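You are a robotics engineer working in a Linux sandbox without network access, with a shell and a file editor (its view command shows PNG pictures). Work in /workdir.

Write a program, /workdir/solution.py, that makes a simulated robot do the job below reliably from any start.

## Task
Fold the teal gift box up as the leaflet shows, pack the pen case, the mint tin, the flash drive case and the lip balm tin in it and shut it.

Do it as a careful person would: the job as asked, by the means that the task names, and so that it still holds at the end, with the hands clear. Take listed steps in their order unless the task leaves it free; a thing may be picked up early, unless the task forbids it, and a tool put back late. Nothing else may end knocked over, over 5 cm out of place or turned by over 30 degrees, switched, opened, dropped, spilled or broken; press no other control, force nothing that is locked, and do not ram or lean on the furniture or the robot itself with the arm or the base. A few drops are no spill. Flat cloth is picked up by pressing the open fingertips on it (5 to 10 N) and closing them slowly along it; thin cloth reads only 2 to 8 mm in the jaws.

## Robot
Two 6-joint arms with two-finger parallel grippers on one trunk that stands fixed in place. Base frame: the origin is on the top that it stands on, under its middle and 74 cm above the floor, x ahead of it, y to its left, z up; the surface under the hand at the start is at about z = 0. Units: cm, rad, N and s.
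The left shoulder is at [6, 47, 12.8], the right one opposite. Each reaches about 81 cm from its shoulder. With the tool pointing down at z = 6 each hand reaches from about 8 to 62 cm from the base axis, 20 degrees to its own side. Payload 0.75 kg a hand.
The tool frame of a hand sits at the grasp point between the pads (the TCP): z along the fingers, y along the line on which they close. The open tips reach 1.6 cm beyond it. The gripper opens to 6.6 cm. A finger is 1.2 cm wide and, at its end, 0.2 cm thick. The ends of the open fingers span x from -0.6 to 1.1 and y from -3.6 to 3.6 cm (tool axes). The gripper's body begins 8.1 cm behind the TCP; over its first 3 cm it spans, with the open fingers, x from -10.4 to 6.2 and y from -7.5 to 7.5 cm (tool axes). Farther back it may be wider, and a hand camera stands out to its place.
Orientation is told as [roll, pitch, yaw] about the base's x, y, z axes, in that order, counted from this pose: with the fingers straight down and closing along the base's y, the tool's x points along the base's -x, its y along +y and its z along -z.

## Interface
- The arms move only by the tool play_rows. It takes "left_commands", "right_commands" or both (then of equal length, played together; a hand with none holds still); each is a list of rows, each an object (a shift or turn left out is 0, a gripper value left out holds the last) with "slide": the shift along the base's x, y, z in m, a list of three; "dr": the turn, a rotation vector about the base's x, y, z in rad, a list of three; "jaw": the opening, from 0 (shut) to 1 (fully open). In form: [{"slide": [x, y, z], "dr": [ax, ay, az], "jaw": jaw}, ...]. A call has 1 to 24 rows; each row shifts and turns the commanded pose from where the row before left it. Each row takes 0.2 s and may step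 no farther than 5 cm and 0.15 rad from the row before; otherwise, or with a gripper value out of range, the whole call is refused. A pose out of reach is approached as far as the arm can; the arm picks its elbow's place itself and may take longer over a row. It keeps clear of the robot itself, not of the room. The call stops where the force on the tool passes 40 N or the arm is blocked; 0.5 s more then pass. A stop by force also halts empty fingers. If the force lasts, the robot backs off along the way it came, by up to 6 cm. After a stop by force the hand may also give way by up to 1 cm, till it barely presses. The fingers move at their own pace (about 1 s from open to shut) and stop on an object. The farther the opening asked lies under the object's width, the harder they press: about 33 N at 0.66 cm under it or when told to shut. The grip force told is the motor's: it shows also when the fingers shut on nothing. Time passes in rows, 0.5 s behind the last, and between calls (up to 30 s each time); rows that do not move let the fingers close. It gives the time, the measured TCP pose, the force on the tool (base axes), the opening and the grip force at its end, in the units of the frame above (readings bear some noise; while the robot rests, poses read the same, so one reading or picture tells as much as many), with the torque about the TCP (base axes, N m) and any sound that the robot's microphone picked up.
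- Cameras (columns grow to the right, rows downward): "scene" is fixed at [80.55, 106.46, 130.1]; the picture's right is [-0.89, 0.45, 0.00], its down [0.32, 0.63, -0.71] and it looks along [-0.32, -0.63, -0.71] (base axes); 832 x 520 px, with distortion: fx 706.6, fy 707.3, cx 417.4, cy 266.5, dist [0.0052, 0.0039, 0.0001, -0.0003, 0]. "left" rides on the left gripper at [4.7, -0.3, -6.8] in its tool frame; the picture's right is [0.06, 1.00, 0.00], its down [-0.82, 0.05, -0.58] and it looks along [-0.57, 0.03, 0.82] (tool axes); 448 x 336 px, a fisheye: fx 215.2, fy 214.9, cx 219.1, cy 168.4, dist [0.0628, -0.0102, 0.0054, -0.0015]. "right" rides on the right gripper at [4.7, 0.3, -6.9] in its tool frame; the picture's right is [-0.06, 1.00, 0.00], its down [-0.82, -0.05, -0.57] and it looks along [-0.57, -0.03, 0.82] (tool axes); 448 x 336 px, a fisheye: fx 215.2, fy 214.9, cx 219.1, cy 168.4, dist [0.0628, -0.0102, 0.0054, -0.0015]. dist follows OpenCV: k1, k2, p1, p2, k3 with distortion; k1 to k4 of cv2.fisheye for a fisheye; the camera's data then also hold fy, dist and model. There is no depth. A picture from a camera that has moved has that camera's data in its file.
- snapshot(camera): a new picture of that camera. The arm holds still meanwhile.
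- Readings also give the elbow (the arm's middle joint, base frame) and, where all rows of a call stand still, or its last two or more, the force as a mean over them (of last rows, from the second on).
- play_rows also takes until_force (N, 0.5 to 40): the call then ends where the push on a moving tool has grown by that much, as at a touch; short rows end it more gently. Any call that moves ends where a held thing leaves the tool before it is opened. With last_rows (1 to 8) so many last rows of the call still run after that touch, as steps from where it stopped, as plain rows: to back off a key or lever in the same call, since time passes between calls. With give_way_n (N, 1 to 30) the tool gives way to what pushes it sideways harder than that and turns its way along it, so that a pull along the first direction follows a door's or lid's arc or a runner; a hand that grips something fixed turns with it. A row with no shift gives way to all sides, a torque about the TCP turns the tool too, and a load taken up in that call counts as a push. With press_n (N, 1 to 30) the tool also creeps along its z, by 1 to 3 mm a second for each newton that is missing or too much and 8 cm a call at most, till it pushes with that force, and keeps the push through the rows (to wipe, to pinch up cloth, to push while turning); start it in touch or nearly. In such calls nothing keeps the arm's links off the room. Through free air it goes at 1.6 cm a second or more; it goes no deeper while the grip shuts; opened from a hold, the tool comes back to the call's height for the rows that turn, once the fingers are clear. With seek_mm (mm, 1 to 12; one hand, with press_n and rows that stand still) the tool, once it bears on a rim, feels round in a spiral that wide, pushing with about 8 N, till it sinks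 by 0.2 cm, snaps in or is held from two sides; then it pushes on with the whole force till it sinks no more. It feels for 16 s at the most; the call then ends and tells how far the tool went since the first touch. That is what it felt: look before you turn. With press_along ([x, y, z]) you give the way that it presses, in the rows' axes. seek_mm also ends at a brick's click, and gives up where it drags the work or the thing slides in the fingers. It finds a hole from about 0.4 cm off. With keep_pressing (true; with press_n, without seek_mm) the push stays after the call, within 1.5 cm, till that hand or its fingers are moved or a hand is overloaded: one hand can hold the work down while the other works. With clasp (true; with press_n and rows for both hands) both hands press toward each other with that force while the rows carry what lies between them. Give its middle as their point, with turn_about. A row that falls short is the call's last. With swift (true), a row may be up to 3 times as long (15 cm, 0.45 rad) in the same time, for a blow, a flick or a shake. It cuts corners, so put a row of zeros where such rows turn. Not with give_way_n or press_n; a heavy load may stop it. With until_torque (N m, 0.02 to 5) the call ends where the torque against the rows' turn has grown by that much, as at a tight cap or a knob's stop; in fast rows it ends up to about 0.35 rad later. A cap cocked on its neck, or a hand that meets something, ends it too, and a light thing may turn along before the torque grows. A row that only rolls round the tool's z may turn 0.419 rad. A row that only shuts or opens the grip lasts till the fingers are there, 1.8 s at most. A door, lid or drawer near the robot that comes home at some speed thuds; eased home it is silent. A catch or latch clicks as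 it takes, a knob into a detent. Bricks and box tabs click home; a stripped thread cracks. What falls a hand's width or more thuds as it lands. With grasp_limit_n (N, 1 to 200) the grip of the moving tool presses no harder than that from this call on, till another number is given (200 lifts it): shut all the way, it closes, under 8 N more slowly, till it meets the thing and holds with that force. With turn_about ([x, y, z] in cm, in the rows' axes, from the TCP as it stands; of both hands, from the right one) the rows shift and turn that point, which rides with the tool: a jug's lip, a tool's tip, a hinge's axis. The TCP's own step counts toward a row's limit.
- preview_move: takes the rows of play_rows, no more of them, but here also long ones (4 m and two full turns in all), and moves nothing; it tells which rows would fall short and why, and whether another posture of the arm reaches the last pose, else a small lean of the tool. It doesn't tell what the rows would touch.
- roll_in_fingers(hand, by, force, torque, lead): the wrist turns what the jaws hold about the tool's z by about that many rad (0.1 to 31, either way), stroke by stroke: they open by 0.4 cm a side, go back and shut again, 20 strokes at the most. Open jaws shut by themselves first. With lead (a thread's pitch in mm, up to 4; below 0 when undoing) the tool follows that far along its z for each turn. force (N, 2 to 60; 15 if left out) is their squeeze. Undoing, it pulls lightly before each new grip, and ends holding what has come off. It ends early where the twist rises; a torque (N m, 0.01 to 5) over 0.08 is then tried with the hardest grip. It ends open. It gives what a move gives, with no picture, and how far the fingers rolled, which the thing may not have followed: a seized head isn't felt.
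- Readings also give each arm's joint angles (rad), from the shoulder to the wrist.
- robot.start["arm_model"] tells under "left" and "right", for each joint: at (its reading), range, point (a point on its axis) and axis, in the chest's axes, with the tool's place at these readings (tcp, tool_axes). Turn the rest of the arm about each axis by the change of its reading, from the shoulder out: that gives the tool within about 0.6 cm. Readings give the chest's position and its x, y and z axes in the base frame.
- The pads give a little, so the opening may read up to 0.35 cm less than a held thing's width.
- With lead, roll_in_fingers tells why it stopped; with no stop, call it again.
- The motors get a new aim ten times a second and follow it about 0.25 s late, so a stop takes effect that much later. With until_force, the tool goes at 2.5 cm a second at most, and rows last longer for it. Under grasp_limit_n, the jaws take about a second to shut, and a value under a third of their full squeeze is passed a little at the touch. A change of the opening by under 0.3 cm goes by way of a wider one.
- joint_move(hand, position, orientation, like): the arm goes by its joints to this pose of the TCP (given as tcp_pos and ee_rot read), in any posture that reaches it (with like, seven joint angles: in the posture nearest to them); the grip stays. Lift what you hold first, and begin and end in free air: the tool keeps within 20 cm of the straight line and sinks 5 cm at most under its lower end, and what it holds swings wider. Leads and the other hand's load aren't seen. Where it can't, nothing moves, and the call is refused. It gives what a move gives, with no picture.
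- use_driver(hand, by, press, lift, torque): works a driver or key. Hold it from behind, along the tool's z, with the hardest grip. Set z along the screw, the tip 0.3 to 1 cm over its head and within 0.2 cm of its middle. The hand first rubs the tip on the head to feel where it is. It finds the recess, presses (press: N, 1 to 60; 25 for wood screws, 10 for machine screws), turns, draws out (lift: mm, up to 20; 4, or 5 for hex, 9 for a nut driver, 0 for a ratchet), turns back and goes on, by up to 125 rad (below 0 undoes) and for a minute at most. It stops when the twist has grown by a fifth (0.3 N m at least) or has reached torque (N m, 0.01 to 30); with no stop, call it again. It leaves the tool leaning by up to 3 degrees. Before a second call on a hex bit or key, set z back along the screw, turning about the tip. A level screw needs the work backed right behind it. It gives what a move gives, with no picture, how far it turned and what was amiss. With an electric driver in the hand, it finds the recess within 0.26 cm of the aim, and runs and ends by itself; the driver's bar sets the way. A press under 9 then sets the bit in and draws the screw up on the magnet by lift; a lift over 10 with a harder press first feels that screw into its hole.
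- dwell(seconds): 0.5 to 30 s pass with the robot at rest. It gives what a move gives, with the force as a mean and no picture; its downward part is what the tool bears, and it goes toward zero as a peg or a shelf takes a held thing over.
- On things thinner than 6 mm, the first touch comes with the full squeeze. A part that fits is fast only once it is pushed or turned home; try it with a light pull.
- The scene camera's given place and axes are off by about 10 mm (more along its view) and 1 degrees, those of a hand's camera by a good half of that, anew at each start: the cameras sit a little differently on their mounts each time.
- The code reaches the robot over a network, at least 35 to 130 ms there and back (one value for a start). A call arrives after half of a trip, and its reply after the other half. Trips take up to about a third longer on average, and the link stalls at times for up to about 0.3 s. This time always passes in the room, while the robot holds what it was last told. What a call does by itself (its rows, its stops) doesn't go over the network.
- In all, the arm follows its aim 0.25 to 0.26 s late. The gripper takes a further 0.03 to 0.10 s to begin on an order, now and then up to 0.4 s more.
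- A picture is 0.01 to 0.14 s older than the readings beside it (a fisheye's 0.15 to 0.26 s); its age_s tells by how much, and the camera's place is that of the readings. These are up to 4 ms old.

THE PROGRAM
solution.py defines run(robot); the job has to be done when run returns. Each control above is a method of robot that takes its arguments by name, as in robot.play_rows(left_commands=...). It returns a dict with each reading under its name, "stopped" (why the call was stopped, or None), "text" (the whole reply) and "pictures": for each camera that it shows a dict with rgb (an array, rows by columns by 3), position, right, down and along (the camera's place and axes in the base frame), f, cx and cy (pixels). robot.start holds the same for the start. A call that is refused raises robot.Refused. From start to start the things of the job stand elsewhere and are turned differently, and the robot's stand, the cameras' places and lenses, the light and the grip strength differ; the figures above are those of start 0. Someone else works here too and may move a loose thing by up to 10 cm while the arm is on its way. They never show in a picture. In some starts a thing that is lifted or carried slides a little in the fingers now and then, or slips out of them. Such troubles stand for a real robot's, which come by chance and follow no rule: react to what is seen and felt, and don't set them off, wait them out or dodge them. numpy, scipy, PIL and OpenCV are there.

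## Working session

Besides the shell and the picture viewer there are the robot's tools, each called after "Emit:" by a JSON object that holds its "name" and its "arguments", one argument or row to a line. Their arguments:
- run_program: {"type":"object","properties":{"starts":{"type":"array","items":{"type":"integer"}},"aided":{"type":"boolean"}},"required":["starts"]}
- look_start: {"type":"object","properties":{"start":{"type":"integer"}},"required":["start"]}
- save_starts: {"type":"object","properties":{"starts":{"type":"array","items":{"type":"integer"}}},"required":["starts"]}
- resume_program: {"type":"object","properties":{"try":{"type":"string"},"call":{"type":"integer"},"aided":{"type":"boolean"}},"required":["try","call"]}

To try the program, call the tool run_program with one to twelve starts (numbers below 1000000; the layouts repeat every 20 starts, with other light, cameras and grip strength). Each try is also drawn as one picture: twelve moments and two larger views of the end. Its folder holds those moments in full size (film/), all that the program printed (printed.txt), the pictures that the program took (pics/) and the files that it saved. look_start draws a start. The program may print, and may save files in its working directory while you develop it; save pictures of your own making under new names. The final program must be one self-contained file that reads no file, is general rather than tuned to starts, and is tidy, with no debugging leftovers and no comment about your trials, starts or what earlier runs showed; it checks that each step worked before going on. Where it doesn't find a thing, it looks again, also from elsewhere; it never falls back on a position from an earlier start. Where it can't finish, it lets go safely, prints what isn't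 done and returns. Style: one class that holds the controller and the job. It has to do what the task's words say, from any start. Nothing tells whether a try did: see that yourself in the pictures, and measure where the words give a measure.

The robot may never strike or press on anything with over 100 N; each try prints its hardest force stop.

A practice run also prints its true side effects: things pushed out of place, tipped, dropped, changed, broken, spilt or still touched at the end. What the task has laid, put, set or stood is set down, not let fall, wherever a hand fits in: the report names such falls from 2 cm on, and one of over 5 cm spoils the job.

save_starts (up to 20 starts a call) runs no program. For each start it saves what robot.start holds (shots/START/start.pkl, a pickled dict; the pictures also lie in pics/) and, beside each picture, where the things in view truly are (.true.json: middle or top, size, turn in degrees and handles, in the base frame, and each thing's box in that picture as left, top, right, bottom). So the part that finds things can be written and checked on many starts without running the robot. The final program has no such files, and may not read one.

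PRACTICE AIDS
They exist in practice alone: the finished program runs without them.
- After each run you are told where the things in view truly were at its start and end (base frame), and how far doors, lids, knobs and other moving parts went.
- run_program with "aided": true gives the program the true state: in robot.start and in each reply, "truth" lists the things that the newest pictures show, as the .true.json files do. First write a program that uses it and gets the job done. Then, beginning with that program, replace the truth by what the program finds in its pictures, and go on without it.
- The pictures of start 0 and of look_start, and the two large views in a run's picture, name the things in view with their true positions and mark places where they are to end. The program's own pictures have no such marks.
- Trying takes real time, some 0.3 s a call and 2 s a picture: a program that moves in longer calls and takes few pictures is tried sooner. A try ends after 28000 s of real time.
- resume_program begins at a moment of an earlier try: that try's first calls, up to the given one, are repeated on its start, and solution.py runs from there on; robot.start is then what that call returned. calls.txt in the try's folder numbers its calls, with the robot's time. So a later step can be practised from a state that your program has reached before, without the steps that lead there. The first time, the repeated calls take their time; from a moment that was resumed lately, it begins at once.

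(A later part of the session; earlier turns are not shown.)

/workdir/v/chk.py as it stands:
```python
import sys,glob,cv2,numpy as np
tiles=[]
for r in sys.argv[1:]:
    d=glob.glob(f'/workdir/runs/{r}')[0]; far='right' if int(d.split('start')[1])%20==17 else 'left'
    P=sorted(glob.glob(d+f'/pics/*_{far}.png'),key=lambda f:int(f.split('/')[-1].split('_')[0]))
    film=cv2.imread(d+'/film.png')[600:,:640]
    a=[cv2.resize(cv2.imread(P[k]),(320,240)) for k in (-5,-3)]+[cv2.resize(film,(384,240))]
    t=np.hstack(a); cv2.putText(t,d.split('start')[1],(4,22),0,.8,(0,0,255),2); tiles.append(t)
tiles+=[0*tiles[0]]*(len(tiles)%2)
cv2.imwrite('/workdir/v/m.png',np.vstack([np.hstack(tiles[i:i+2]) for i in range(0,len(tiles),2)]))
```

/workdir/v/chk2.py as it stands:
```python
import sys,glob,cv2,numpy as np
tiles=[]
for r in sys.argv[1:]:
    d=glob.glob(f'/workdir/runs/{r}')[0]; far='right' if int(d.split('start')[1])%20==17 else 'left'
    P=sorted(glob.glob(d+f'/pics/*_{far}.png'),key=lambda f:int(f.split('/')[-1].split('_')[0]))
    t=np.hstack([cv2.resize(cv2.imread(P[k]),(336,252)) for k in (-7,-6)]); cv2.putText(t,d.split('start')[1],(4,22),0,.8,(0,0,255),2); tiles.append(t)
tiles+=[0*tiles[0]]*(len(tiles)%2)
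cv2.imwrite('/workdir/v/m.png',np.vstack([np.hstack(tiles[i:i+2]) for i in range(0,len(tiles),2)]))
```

View /workdir/v/m.png

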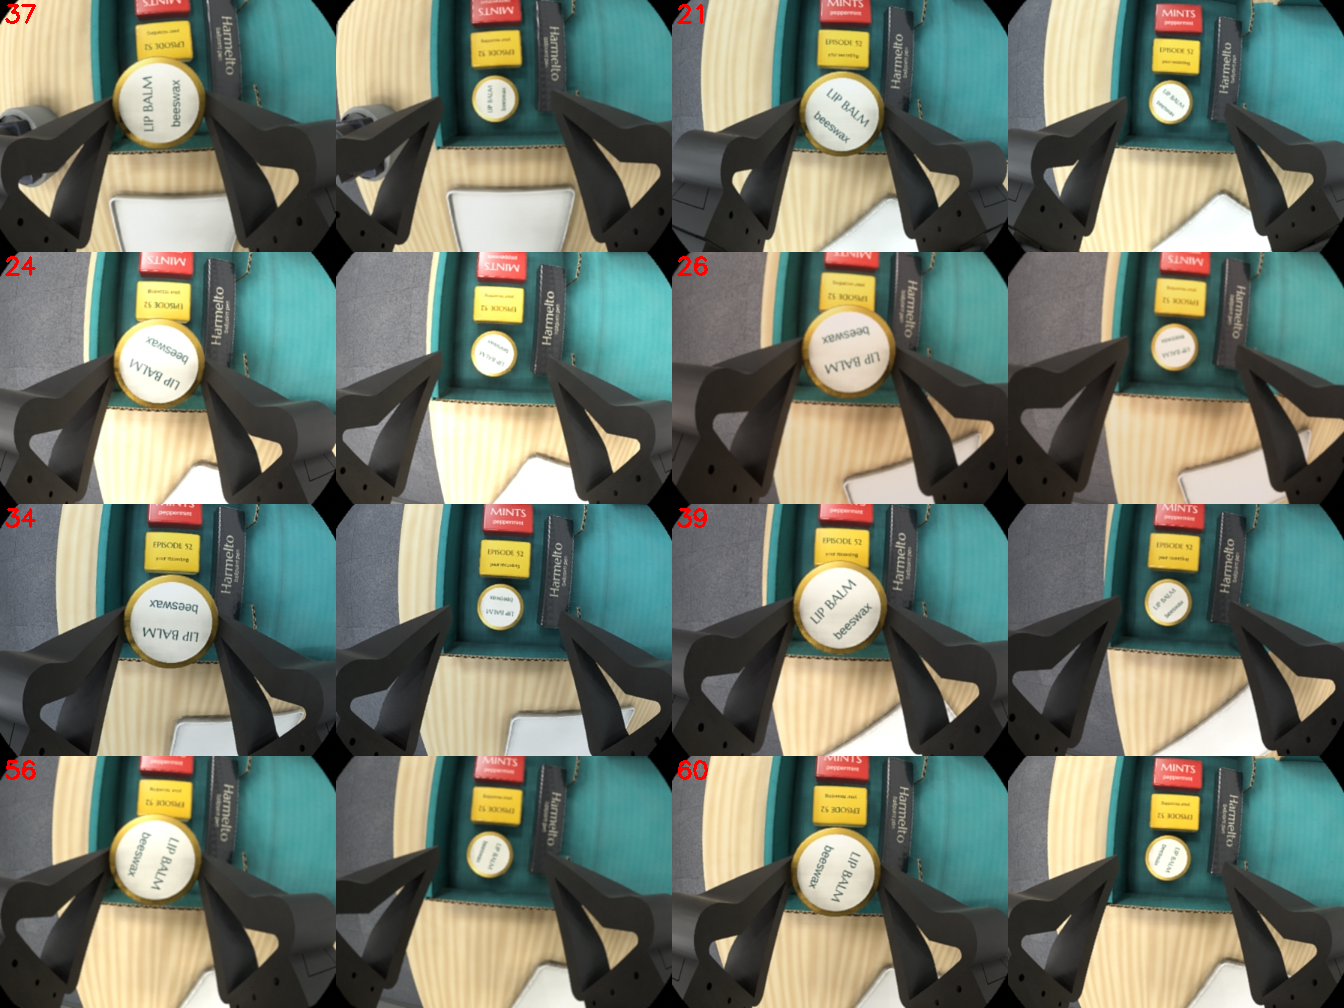

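Emit:
{"name": "run_program", "arguments": {
  "starts": [57,68,71,75]
}}

```text
start 57: the program ran to its end; ended at 1839 s after 1043 calls; force stops 0; side effects: none; picture: runs/092_start57/film.png
truly, at the start (base frame, cm): teal gift box middle [10.0, 17.0, 0.2], turned -90.0 degrees; pen case middle [18.2, -12.3, 1.4], turned -3.0 degrees; teal gift box inside top [10.2, 17.0, 0.3], turned -90.0 degrees; mint tin middle [13.5, -19.5, 1.3], turned -3.0 degrees; flash drive case middle [22.1, -20.0, 1.4], turned -3.0 degrees; lip balm tin middle [17.4, -27.4, 1.4], turned -3.0 degrees; teal gift box right lid wing middle [28.8, 6.0, 0.2], turned to 0.0 degrees (shut 90.0, open 0.0); teal gift box right back ear middle [19.5, 5.0, 0.2], turned to 0.0 degrees (shut 90.0, open 0.0); teal gift box lid middle [28.6, 17.0, 0.2], turned to 0.0 degrees (shut 90.0, open 0.0); teal gift box lid flap middle [37.1, 17.0, 0.2], turned to 0.0 degrees (shut 90.0, open 0.0); teal gift box back wall middle [19.6, 17.0, 0.2], turned to -0.0 degrees (shut 90.0, open 0.0); gift box leaflet middle [51.1, 14.3, 13.3], turned -94.0 degrees; teal gift box right side middle [10.0, 5.0, 0.2], turned to 0.0 degrees (shut 90.0, open 0.0); gift tray middle [17.8, -20.2, 0.6], turned -3.0 degrees; teal gift box left lid wing middle [28.9, 28.0, 0.2], turned to 0.0 degrees (shut 90.0, open 0.0); teal gift box left back ear middle [19.5, 29.0, 0.2], turned to 0.0 degrees (shut 90.0, open 0.0)
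truly, at the end (base frame, cm): teal gift box middle [19.0, 12.3, 0.2], turned -94.0 degrees; teal gift box left side middle [19.7, 21.9, 2.5], turned to 89.7 degrees (shut 90.0, open 0.0); teal gift box left lid wing middle [20.1, 21.3, 2.9], turned to 95.0 degrees (shut 90.0, open 0.0); gift tray middle [17.8, -20.2, 0.6], turned -3.0 degrees; teal gift box lid middle [19.7, 12.2, 4.7], turned to 93.8 degrees (shut 90.0, open 0.0); teal gift box back wall middle [26.2, 11.8, 2.5], turned to 87.4 degrees (shut 90.0, open 0.0); gift box leaflet middle [51.1, 14.3, 13.3], turned -94.0 degrees; teal gift box wall top middle [12.1, 12.8, 4.9], turned to 78.3 degrees (shut 90.0, open 0.0); teal gift box lid flap middle [13.0, 12.7, 2.7], turned to 85.9 degrees (shut 90.0, open 0.0); teal gift box inner wall middle [12.5, 12.7, 2.7], turned to 100.6 degrees (shut 90.0, open 0.0); teal gift box front wall middle [11.8, 12.8, 2.5], turned to 89.5 degrees (shut 90.0, open 0.0)
truly, parts that move: teal gift box right lid wing turns from 90 (shut) to 0 (open) degrees: 0 at the start, 0 to 164.1 on the way, 97.7 at the end; teal gift box right back ear turns from 90 (shut) to 0 (open) degrees: 0 at the start, -38 to 150.5 on the way, 89.4 at the end; teal gift box lid turns from 90 (shut) to 0 (open) degrees: 0 at the start, -0.7 to 93.8 on the way, 93.8 at the end; teal gift box lid flap turns from 90 (shut) to 0 (open) degrees: 0 at the start, 0 to 128.4 on the way, 85.9 at the end; teal gift box back wall turns from 90 (shut) to 0 (open) degrees: -0 at the start, -0.3 to 90.5 on the way, 87.4 at the end; teal gift box right side turns from 90 (shut) to 0 (open) degrees: 0 at the start, 0 to 150.9 on the way, 89.5 at the end; teal gift box left lid wing turns from 90 (shut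) to 0 (open) degrees: 0 at the start, 0 to 160.5 on the way, 95 at the end; teal gift box left back ear turns from 90 (shut) to 0 (open) degrees: 0 at the start, -57.9 to 150.1 on the way, 89.4 at the end
Trying to fold the lid's far wing: a wing of the lid does not stay up.
The box is folded, packed and shut.

start 68: the program ran to its end; ended at 1493 s after 865 calls; force stops 0; side effects: none; picture: runs/092_start68/film.png
truly, at the start (base frame, cm): teal gift box middle [20.0, -12.0, 0.2], turned 90.0 degrees; pen case middle [22.9, 31.9, 1.4], turned 10.0 degrees; teal gift box inside top [19.8, -12.0, 0.3], turned 90.0 degrees; mint tin middle [19.9, 23.8, 1.3], turned 10.0 degrees; flash drive case middle [28.4, 25.3, 1.4], turned 10.0 degrees; lip balm tin middle [25.5, 16.9, 1.4], turned 10.0 degrees; teal gift box right front ear middle [29.7, 0.0, 0.2], turned to -0.0 degrees (shut 90.0, open 0.0); teal gift box inner wall middle [34.8, -12.0, 0.2], turned to 0.0 degrees (shut 90.0, open 0.0); teal gift box wall top middle [32.2, -12.0, 0.2], turned to -0.0 degrees (shut 90.0, open 0.0); teal gift box front wall middle [29.5, -12.0, 0.2], turned to -0.0 degrees (shut 90.0, open 0.0); teal gift box right side middle [20.0, 0.0, 0.2], turned to 0.0 degrees (shut 90.0, open 0.0); teal gift box left front ear middle [29.7, -24.0, 0.2], turned to -0.0 degrees (shut 90.0, open 0.0); teal gift box right back ear middle [10.5, 0.0, 0.2], turned to 0.0 degrees (shut 90.0, open 0.0); teal gift box left side middle [20.0, -24.0, 0.2], turned to 0.0 degrees (shut 90.0, open 0.0); teal gift box back wall middle [10.4, -12.0, 0.2], turned to -0.0 degrees (shut 90.0, open 0.0); gift tray middle [24.3, 24.0, 0.6], turned 10.0 degrees
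truly, at the end (base frame, cm): teal gift box inside top [29.9, -14.6, 0.3], turned 88.0 degrees; teal gift box left side middle [29.8, -24.3, 2.5], turned to 90.7 degrees (shut 90.0, open 0.0); teal gift box left lid wing middle [29.3, -23.6, 2.7], turned to 96.3 degrees (shut 90.0, open 0.0); gift tray middle [24.3, 24.0, 0.6], turned 10.0 degrees; teal gift box lid middle [29.4, -14.6, 4.5], turned to 95.3 degrees (shut 90.0, open 0.0); teal gift box wall top middle [36.9, -14.8, 4.9], turned to 77.2 degrees (shut 90.0, open 0.0); teal gift box inner wall middle [36.6, -14.8, 2.7], turned to 101.7 degrees (shut 90.0, open 0.0); teal gift box lid flap middle [36.1, -14.8, 2.3], turned to 84.4 degrees (shut 90.0, open 0.0); teal gift box front wall middle [37.3, -14.9, 2.5], turned to 89.6 degrees (shut 90.0, open 0.0); teal gift box back wall middle [22.8, -14.4, 2.5], turned to 87.5 degrees (shut 90.0, open 0.0); teal gift box right lid wing middle [29.9, -5.5, 2.7], turned to 90.9 degrees (shut 90.0, open 0.0); teal gift box right side middle [30.4, -5.0, 2.5], turned to 89.7 degrees (shut 90.0, open 0.0)
truly, parts that move: teal gift box right front ear turns from 90 (shut) to 0 (open) degrees: -0 at the start, -39.8 to 154.8 on the way, 89.6 at the end; teal gift box inner wall turns from 90 (shut) to 0 (open) degrees: 0 at the start, 0 to 140 on the way, 101.7 at the end; teal gift box wall top turns from 90 (shut) to 0 (open) degrees: -0 at the start, -0.6 to 79.9 on the way, 77.2 at the end; teal gift box front wall turns from 90 (shut) to 0 (open) degrees: -0 at the start, -0.2 to 90.6 on the way, 89.6 at the end; teal gift box right side turns from 90 (shut) to 0 (open) degrees: 0 at the start, 0 to 151.6 on the way, 89.7 at the end; teal gift box left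 front ear turns from 90 (shut) to 0 (open) degrees: -0 at the start, -43.3 to 155.4 on the way, 89.6 at the end; teal gift box right back ear turns from 90 (shut) to 0 (open) degrees: 0 at the start, -40.3 to 154.7 on the way, 89.7 at the end; teal gift box left side turns from 90 (shut) to 0 (open) degrees: 0 at the start, 0 to 152.6 on the way, 90.7 at the end
The box is folded, packed and shut.

start 71: the program ran to its end; ended at 1943 s after 1128 calls; force stops 0; side effects: none; picture: runs/092_start71/film.png
truly, at the start (base frame, cm): teal gift box middle [30.0, -17.0, 0.2], turned 90.0 degrees; pen case middle [24.5, 14.1, 1.4], turned 96.0 degrees; teal gift box inside top [29.8, -17.0, 0.3], turned 90.0 degrees; mint tin middle [32.4, 10.5, 1.3], turned 96.0 degrees; flash drive case middle [31.5, 19.1, 1.4], turned 96.0 degrees; lip balm tin middle [39.6, 15.6, 1.4], turned 96.0 degrees; teal gift box right side middle [30.0, -5.0, 0.2], turned to 0.0 degrees (shut 90.0, open 0.0); teal gift box front wall middle [39.5, -17.0, 0.2], turned to -0.0 degrees (shut 90.0, open 0.0); teal gift box right front ear middle [39.7, -5.0, 0.2], turned to -0.0 degrees (shut 90.0, open 0.0); teal gift box wall top middle [42.2, -17.0, 0.2], turned to -0.0 degrees (shut 90.0, open 0.0); teal gift box inner wall middle [44.8, -17.0, 0.2], turned to 0.0 degrees (shut 90.0, open 0.0); teal gift box back wall middle [20.4, -17.0, 0.2], turned to -0.0 degrees (shut 90.0, open 0.0); teal gift box right back ear middle [20.5, -5.0, 0.2], turned to 0.0 degrees (shut 90.0, open 0.0); gift tray middle [32.5, 14.9, 0.6], turned 96.0 degrees; teal gift box left side middle [30.0, -29.0, 0.2], turned to 0.0 degrees (shut 90.0, open 0.0); teal gift box left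 front ear middle [39.7, -29.0, 0.2], turned to -0.0 degrees (shut 90.0, open 0.0)
truly, at the end (base frame, cm): teal gift box inside top [30.4, -15.0, 0.3], turned 87.0 degrees; teal gift box left side middle [30.1, -24.7, 2.5], turned to 90.4 degrees (shut 90.0, open 0.0); teal gift box left lid wing middle [29.6, -24.0, 2.7], turned to 97.0 degrees (shut 90.0, open 0.0); teal gift box lid middle [29.9, -15.0, 4.5], turned to 95.3 degrees (shut 90.0, open 0.0); teal gift box wall top middle [37.4, -15.4, 4.9], turned to 76.7 degrees (shut 90.0, open 0.0); teal gift box inner wall middle [37.0, -15.4, 2.7], turned to 102.2 degrees (shut 90.0, open 0.0); teal gift box lid flap middle [36.6, -15.4, 2.3], turned to 84.4 degrees (shut 90.0, open 0.0); teal gift box front wall middle [37.7, -15.4, 2.5], turned to 89.6 degrees (shut 90.0, open 0.0); teal gift box back wall middle [23.3, -14.6, 2.5], turned to 87.5 degrees (shut 90.0, open 0.0); gift tray middle [32.5, 14.9, 0.6], turned 96.0 degrees; teal gift box right lid wing middle [30.6, -6.0, 2.7], turned to 96.5 degrees (shut 90.0, open 0.0); teal gift box right side middle [31.1, -5.4, 2.5], turned to 89.7 degrees (shut 90.0, open 0.0)
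truly, parts that move: teal gift box right side turns from 90 (shut) to 0 (open) degrees: 0 at the start, 0 to 148.5 on the way, 89.7 at the end; teal gift box front wall turns from 90 (shut) to 0 (open) degrees: -0 at the start, -0.2 to 90.6 on the way, 89.6 at the end; teal gift box right front ear turns from 90 (shut) to 0 (open) degrees: -0 at the start, -28.2 to 154.1 on the way, 89.6 at the end; teal gift box wall top turns from 90 (shut) to 0 (open) degrees: -0 at the start, -0.2 to 79.7 on the way, 76.7 at the end; teal gift box inner wall turns from 90 (shut) to 0 (open) degrees: 0 at the start, 0 to 137.8 on the way, 102.2 at the end; teal gift box back wall turns from 90 (shut) to 0 (open) degrees: -0 at the start, -0.7 to 90.5 on the way, 87.5 at the end; teal gift box right back ear turns from 90 (shut) to 0 (open) degrees: 0 at the start, -28.6 to 155.3 on the way, 89.6 at the end; teal gift box left side turns from 90 (shut) to 0 (open) degrees: 0 at the start, 0 to 152.1 on the way, 90.4 at the end
Trying to fold the lid's far wing: the wing+ does not come up.
Trying to pack the pen case: a finger came down on the pen case.
The box is folded, packed and shut.

start 75: the program ran to its end; ended at 1475 s after 857 calls; force stops 0; side effects: none; picture: runs/092_start75/film.png
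truly, at the start (base frame, cm): teal gift box middle [20.0, -17.0, 0.2], turned 90.0 degrees; pen case middle [14.0, 16.7, 1.4], turned 142.0 degrees; teal gift box inside top [19.8, -17.0, 0.3], turned 90.0 degrees; mint tin middle [22.0, 19.9, 1.3], turned 142.0 degrees; flash drive case middle [15.2, 25.3, 1.4], turned 142.0 degrees; lip balm tin middle [23.4, 28.7, 1.4], turned 142.0 degrees; teal gift box right front ear middle [29.7, -5.0, 0.2], turned to -0.0 degrees (shut 90.0, open 0.0); teal gift box right side middle [20.0, -5.0, 0.2], turned to 0.0 degrees (shut 90.0, open 0.0); teal gift box front wall middle [29.5, -17.0, 0.2], turned to -0.0 degrees (shut 90.0, open 0.0); teal gift box wall top middle [32.2, -17.0, 0.2], turned to -0.0 degrees (shut 90.0, open 0.0); teal gift box inner wall middle [34.8, -17.0, 0.2], turned to 0.0 degrees (shut 90.0, open 0.0); gift tray middle [18.9, 23.0, 0.6], turned 142.0 degrees; teal gift box right back ear middle [10.5, -5.0, 0.2], turned to 0.0 degrees (shut 90.0, open 0.0); teal gift box back wall middle [10.4, -17.0, 0.2], turned to -0.0 degrees (shut 90.0, open 0.0); teal gift box left front ear middle [29.7, -29.0, 0.2], turned to -0.0 degrees (shut 90.0, open 0.0); teal gift box left side middle [20.0, -29.0, 0.2], turned to 0.0 degrees (shut 90.0, open 0.0)
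truly, at the end (base frame, cm): teal gift box inside top [30.9, -14.7, 0.3], turned 87.0 degrees; teal gift box left side middle [30.6, -24.3, 2.5], turned to 91.1 degrees (shut 90.0, open 0.0); teal gift box left lid wing middle [30.2, -23.6, 2.7], turned to 97.0 degrees (shut 90.0, open 0.0); gift tray middle [18.9, 23.0, 0.6], turned 142.0 degrees; teal gift box lid middle [30.4, -14.7, 4.5], turned to 95.3 degrees (shut 90.0, open 0.0); teal gift box wall top middle [37.9, -15.0, 4.9], turned to 84.0 degrees (shut 90.0, open 0.0); teal gift box inner wall middle [37.5, -15.0, 2.6], turned to 95.1 degrees (shut 90.0, open 0.0); teal gift box front wall middle [38.3, -15.0, 2.5], turned to 89.4 degrees (shut 90.0, open 0.0); teal gift box back wall middle [23.8, -14.3, 2.5], turned to 87.5 degrees (shut 90.0, open 0.0); teal gift box right lid wing middle [31.0, -5.6, 2.7], turned to 95.2 degrees (shut 90.0, open 0.0); teal gift box right side middle [31.6, -5.0, 2.5], turned to 89.7 degrees (shut 90.0, open 0.0)
truly, parts that move: teal gift box right front ear turns from 90 (shut) to 0 (open) degrees: -0 at the start, -35.8 to 156.6 on the way, 89.6 at the end; teal gift box right side turns from 90 (shut) to 0 (open) degrees: 0 at the start, 0 to 150.5 on the way, 89.7 at the end; teal gift box front wall turns from 90 (shut) to 0 (open) degrees: -0 at the start, -0.2 to 90.7 on the way, 89.4 at the end; teal gift box wall top turns from 90 (shut) to 0 (open) degrees: -0 at the start, -0.8 to 87 on the way, 84 at the end; teal gift box inner wall turns from 90 (shut) to 0 (open) degrees: 0 at the start, 0 to 139.8 on the way, 95.1 at the end; teal gift box right back ear turns from 90 (shut) to 0 (open) degrees: 0 at the start, -36.3 to 153.9 on the way, 89.5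 at the end; teal gift box back wall turns from 90 (shut) to 0 (open) degrees: -0 at the start, -0.6 to 90.5 on the way, 87.5 at the end; teal gift box left front ear turns from 90 (shut) to 0 (open) degrees: -0 at the start, -55 to 155 on the way, 89.6 at the end
The box is folded, packed and shut.
```

```bash
cd /workdir; python3 v/chk2.py 092_start57 092_start68 092_start71 092_start75; cp v/m.png v/m1.png; python3 v/chk.py 092_start57 092_start68 092_start71 092_start75; python3 - <<'E'
import cv2,numpy as np
a,b=cv2.imread('v/m1.png'),cv2.imread('v/m.png'); b=cv2.resize(b,(a.shape[1],b.shape[0]*a.shape[1]//b.shape[1])); cv2.imwrite('v/m.png',np.vstack([a,b]))
E
cmp solution.py runs/092_start57/solution.py && cmp solution.py runs/090_start21/solution.py && echo "solution.py unchanged"
```

```text
solution.py unchanged
```

View /workdir/v/m.png

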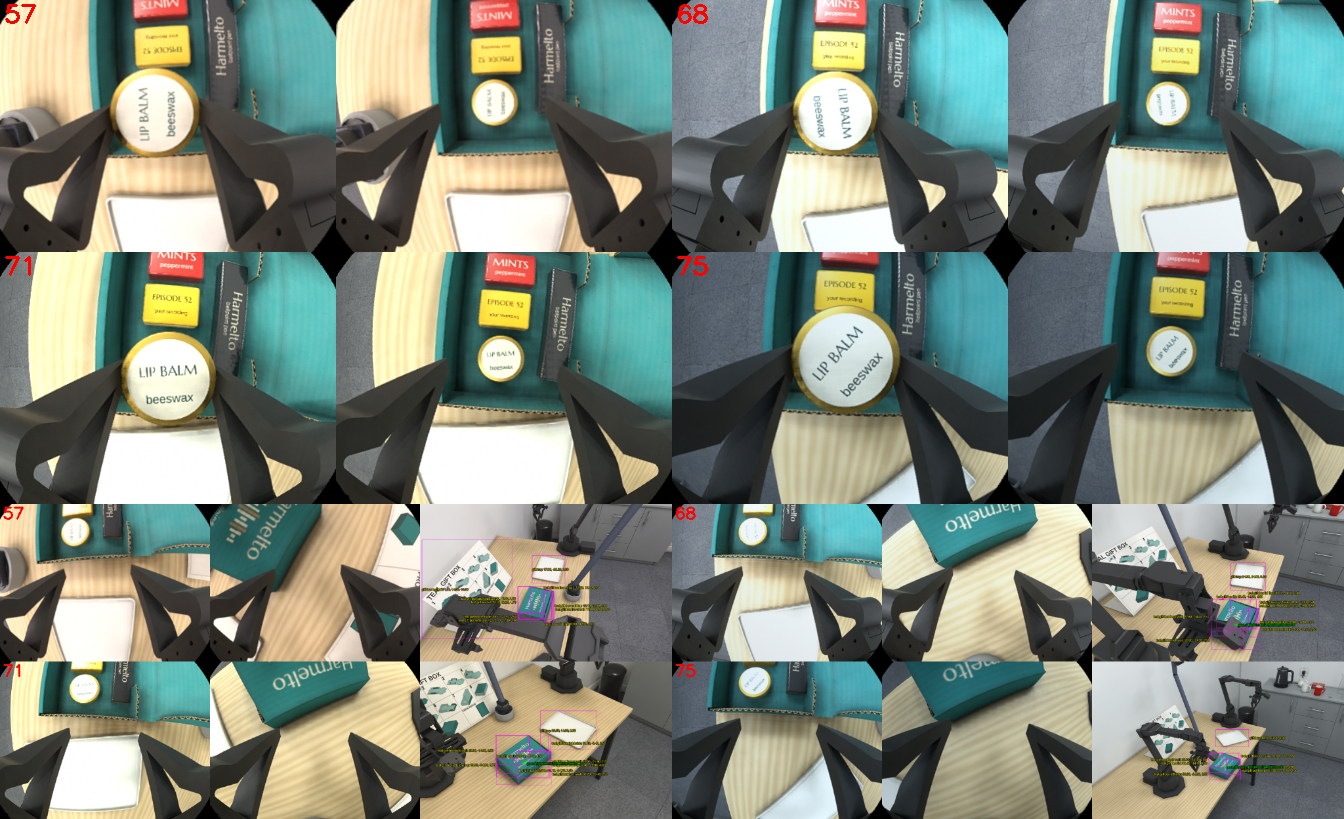

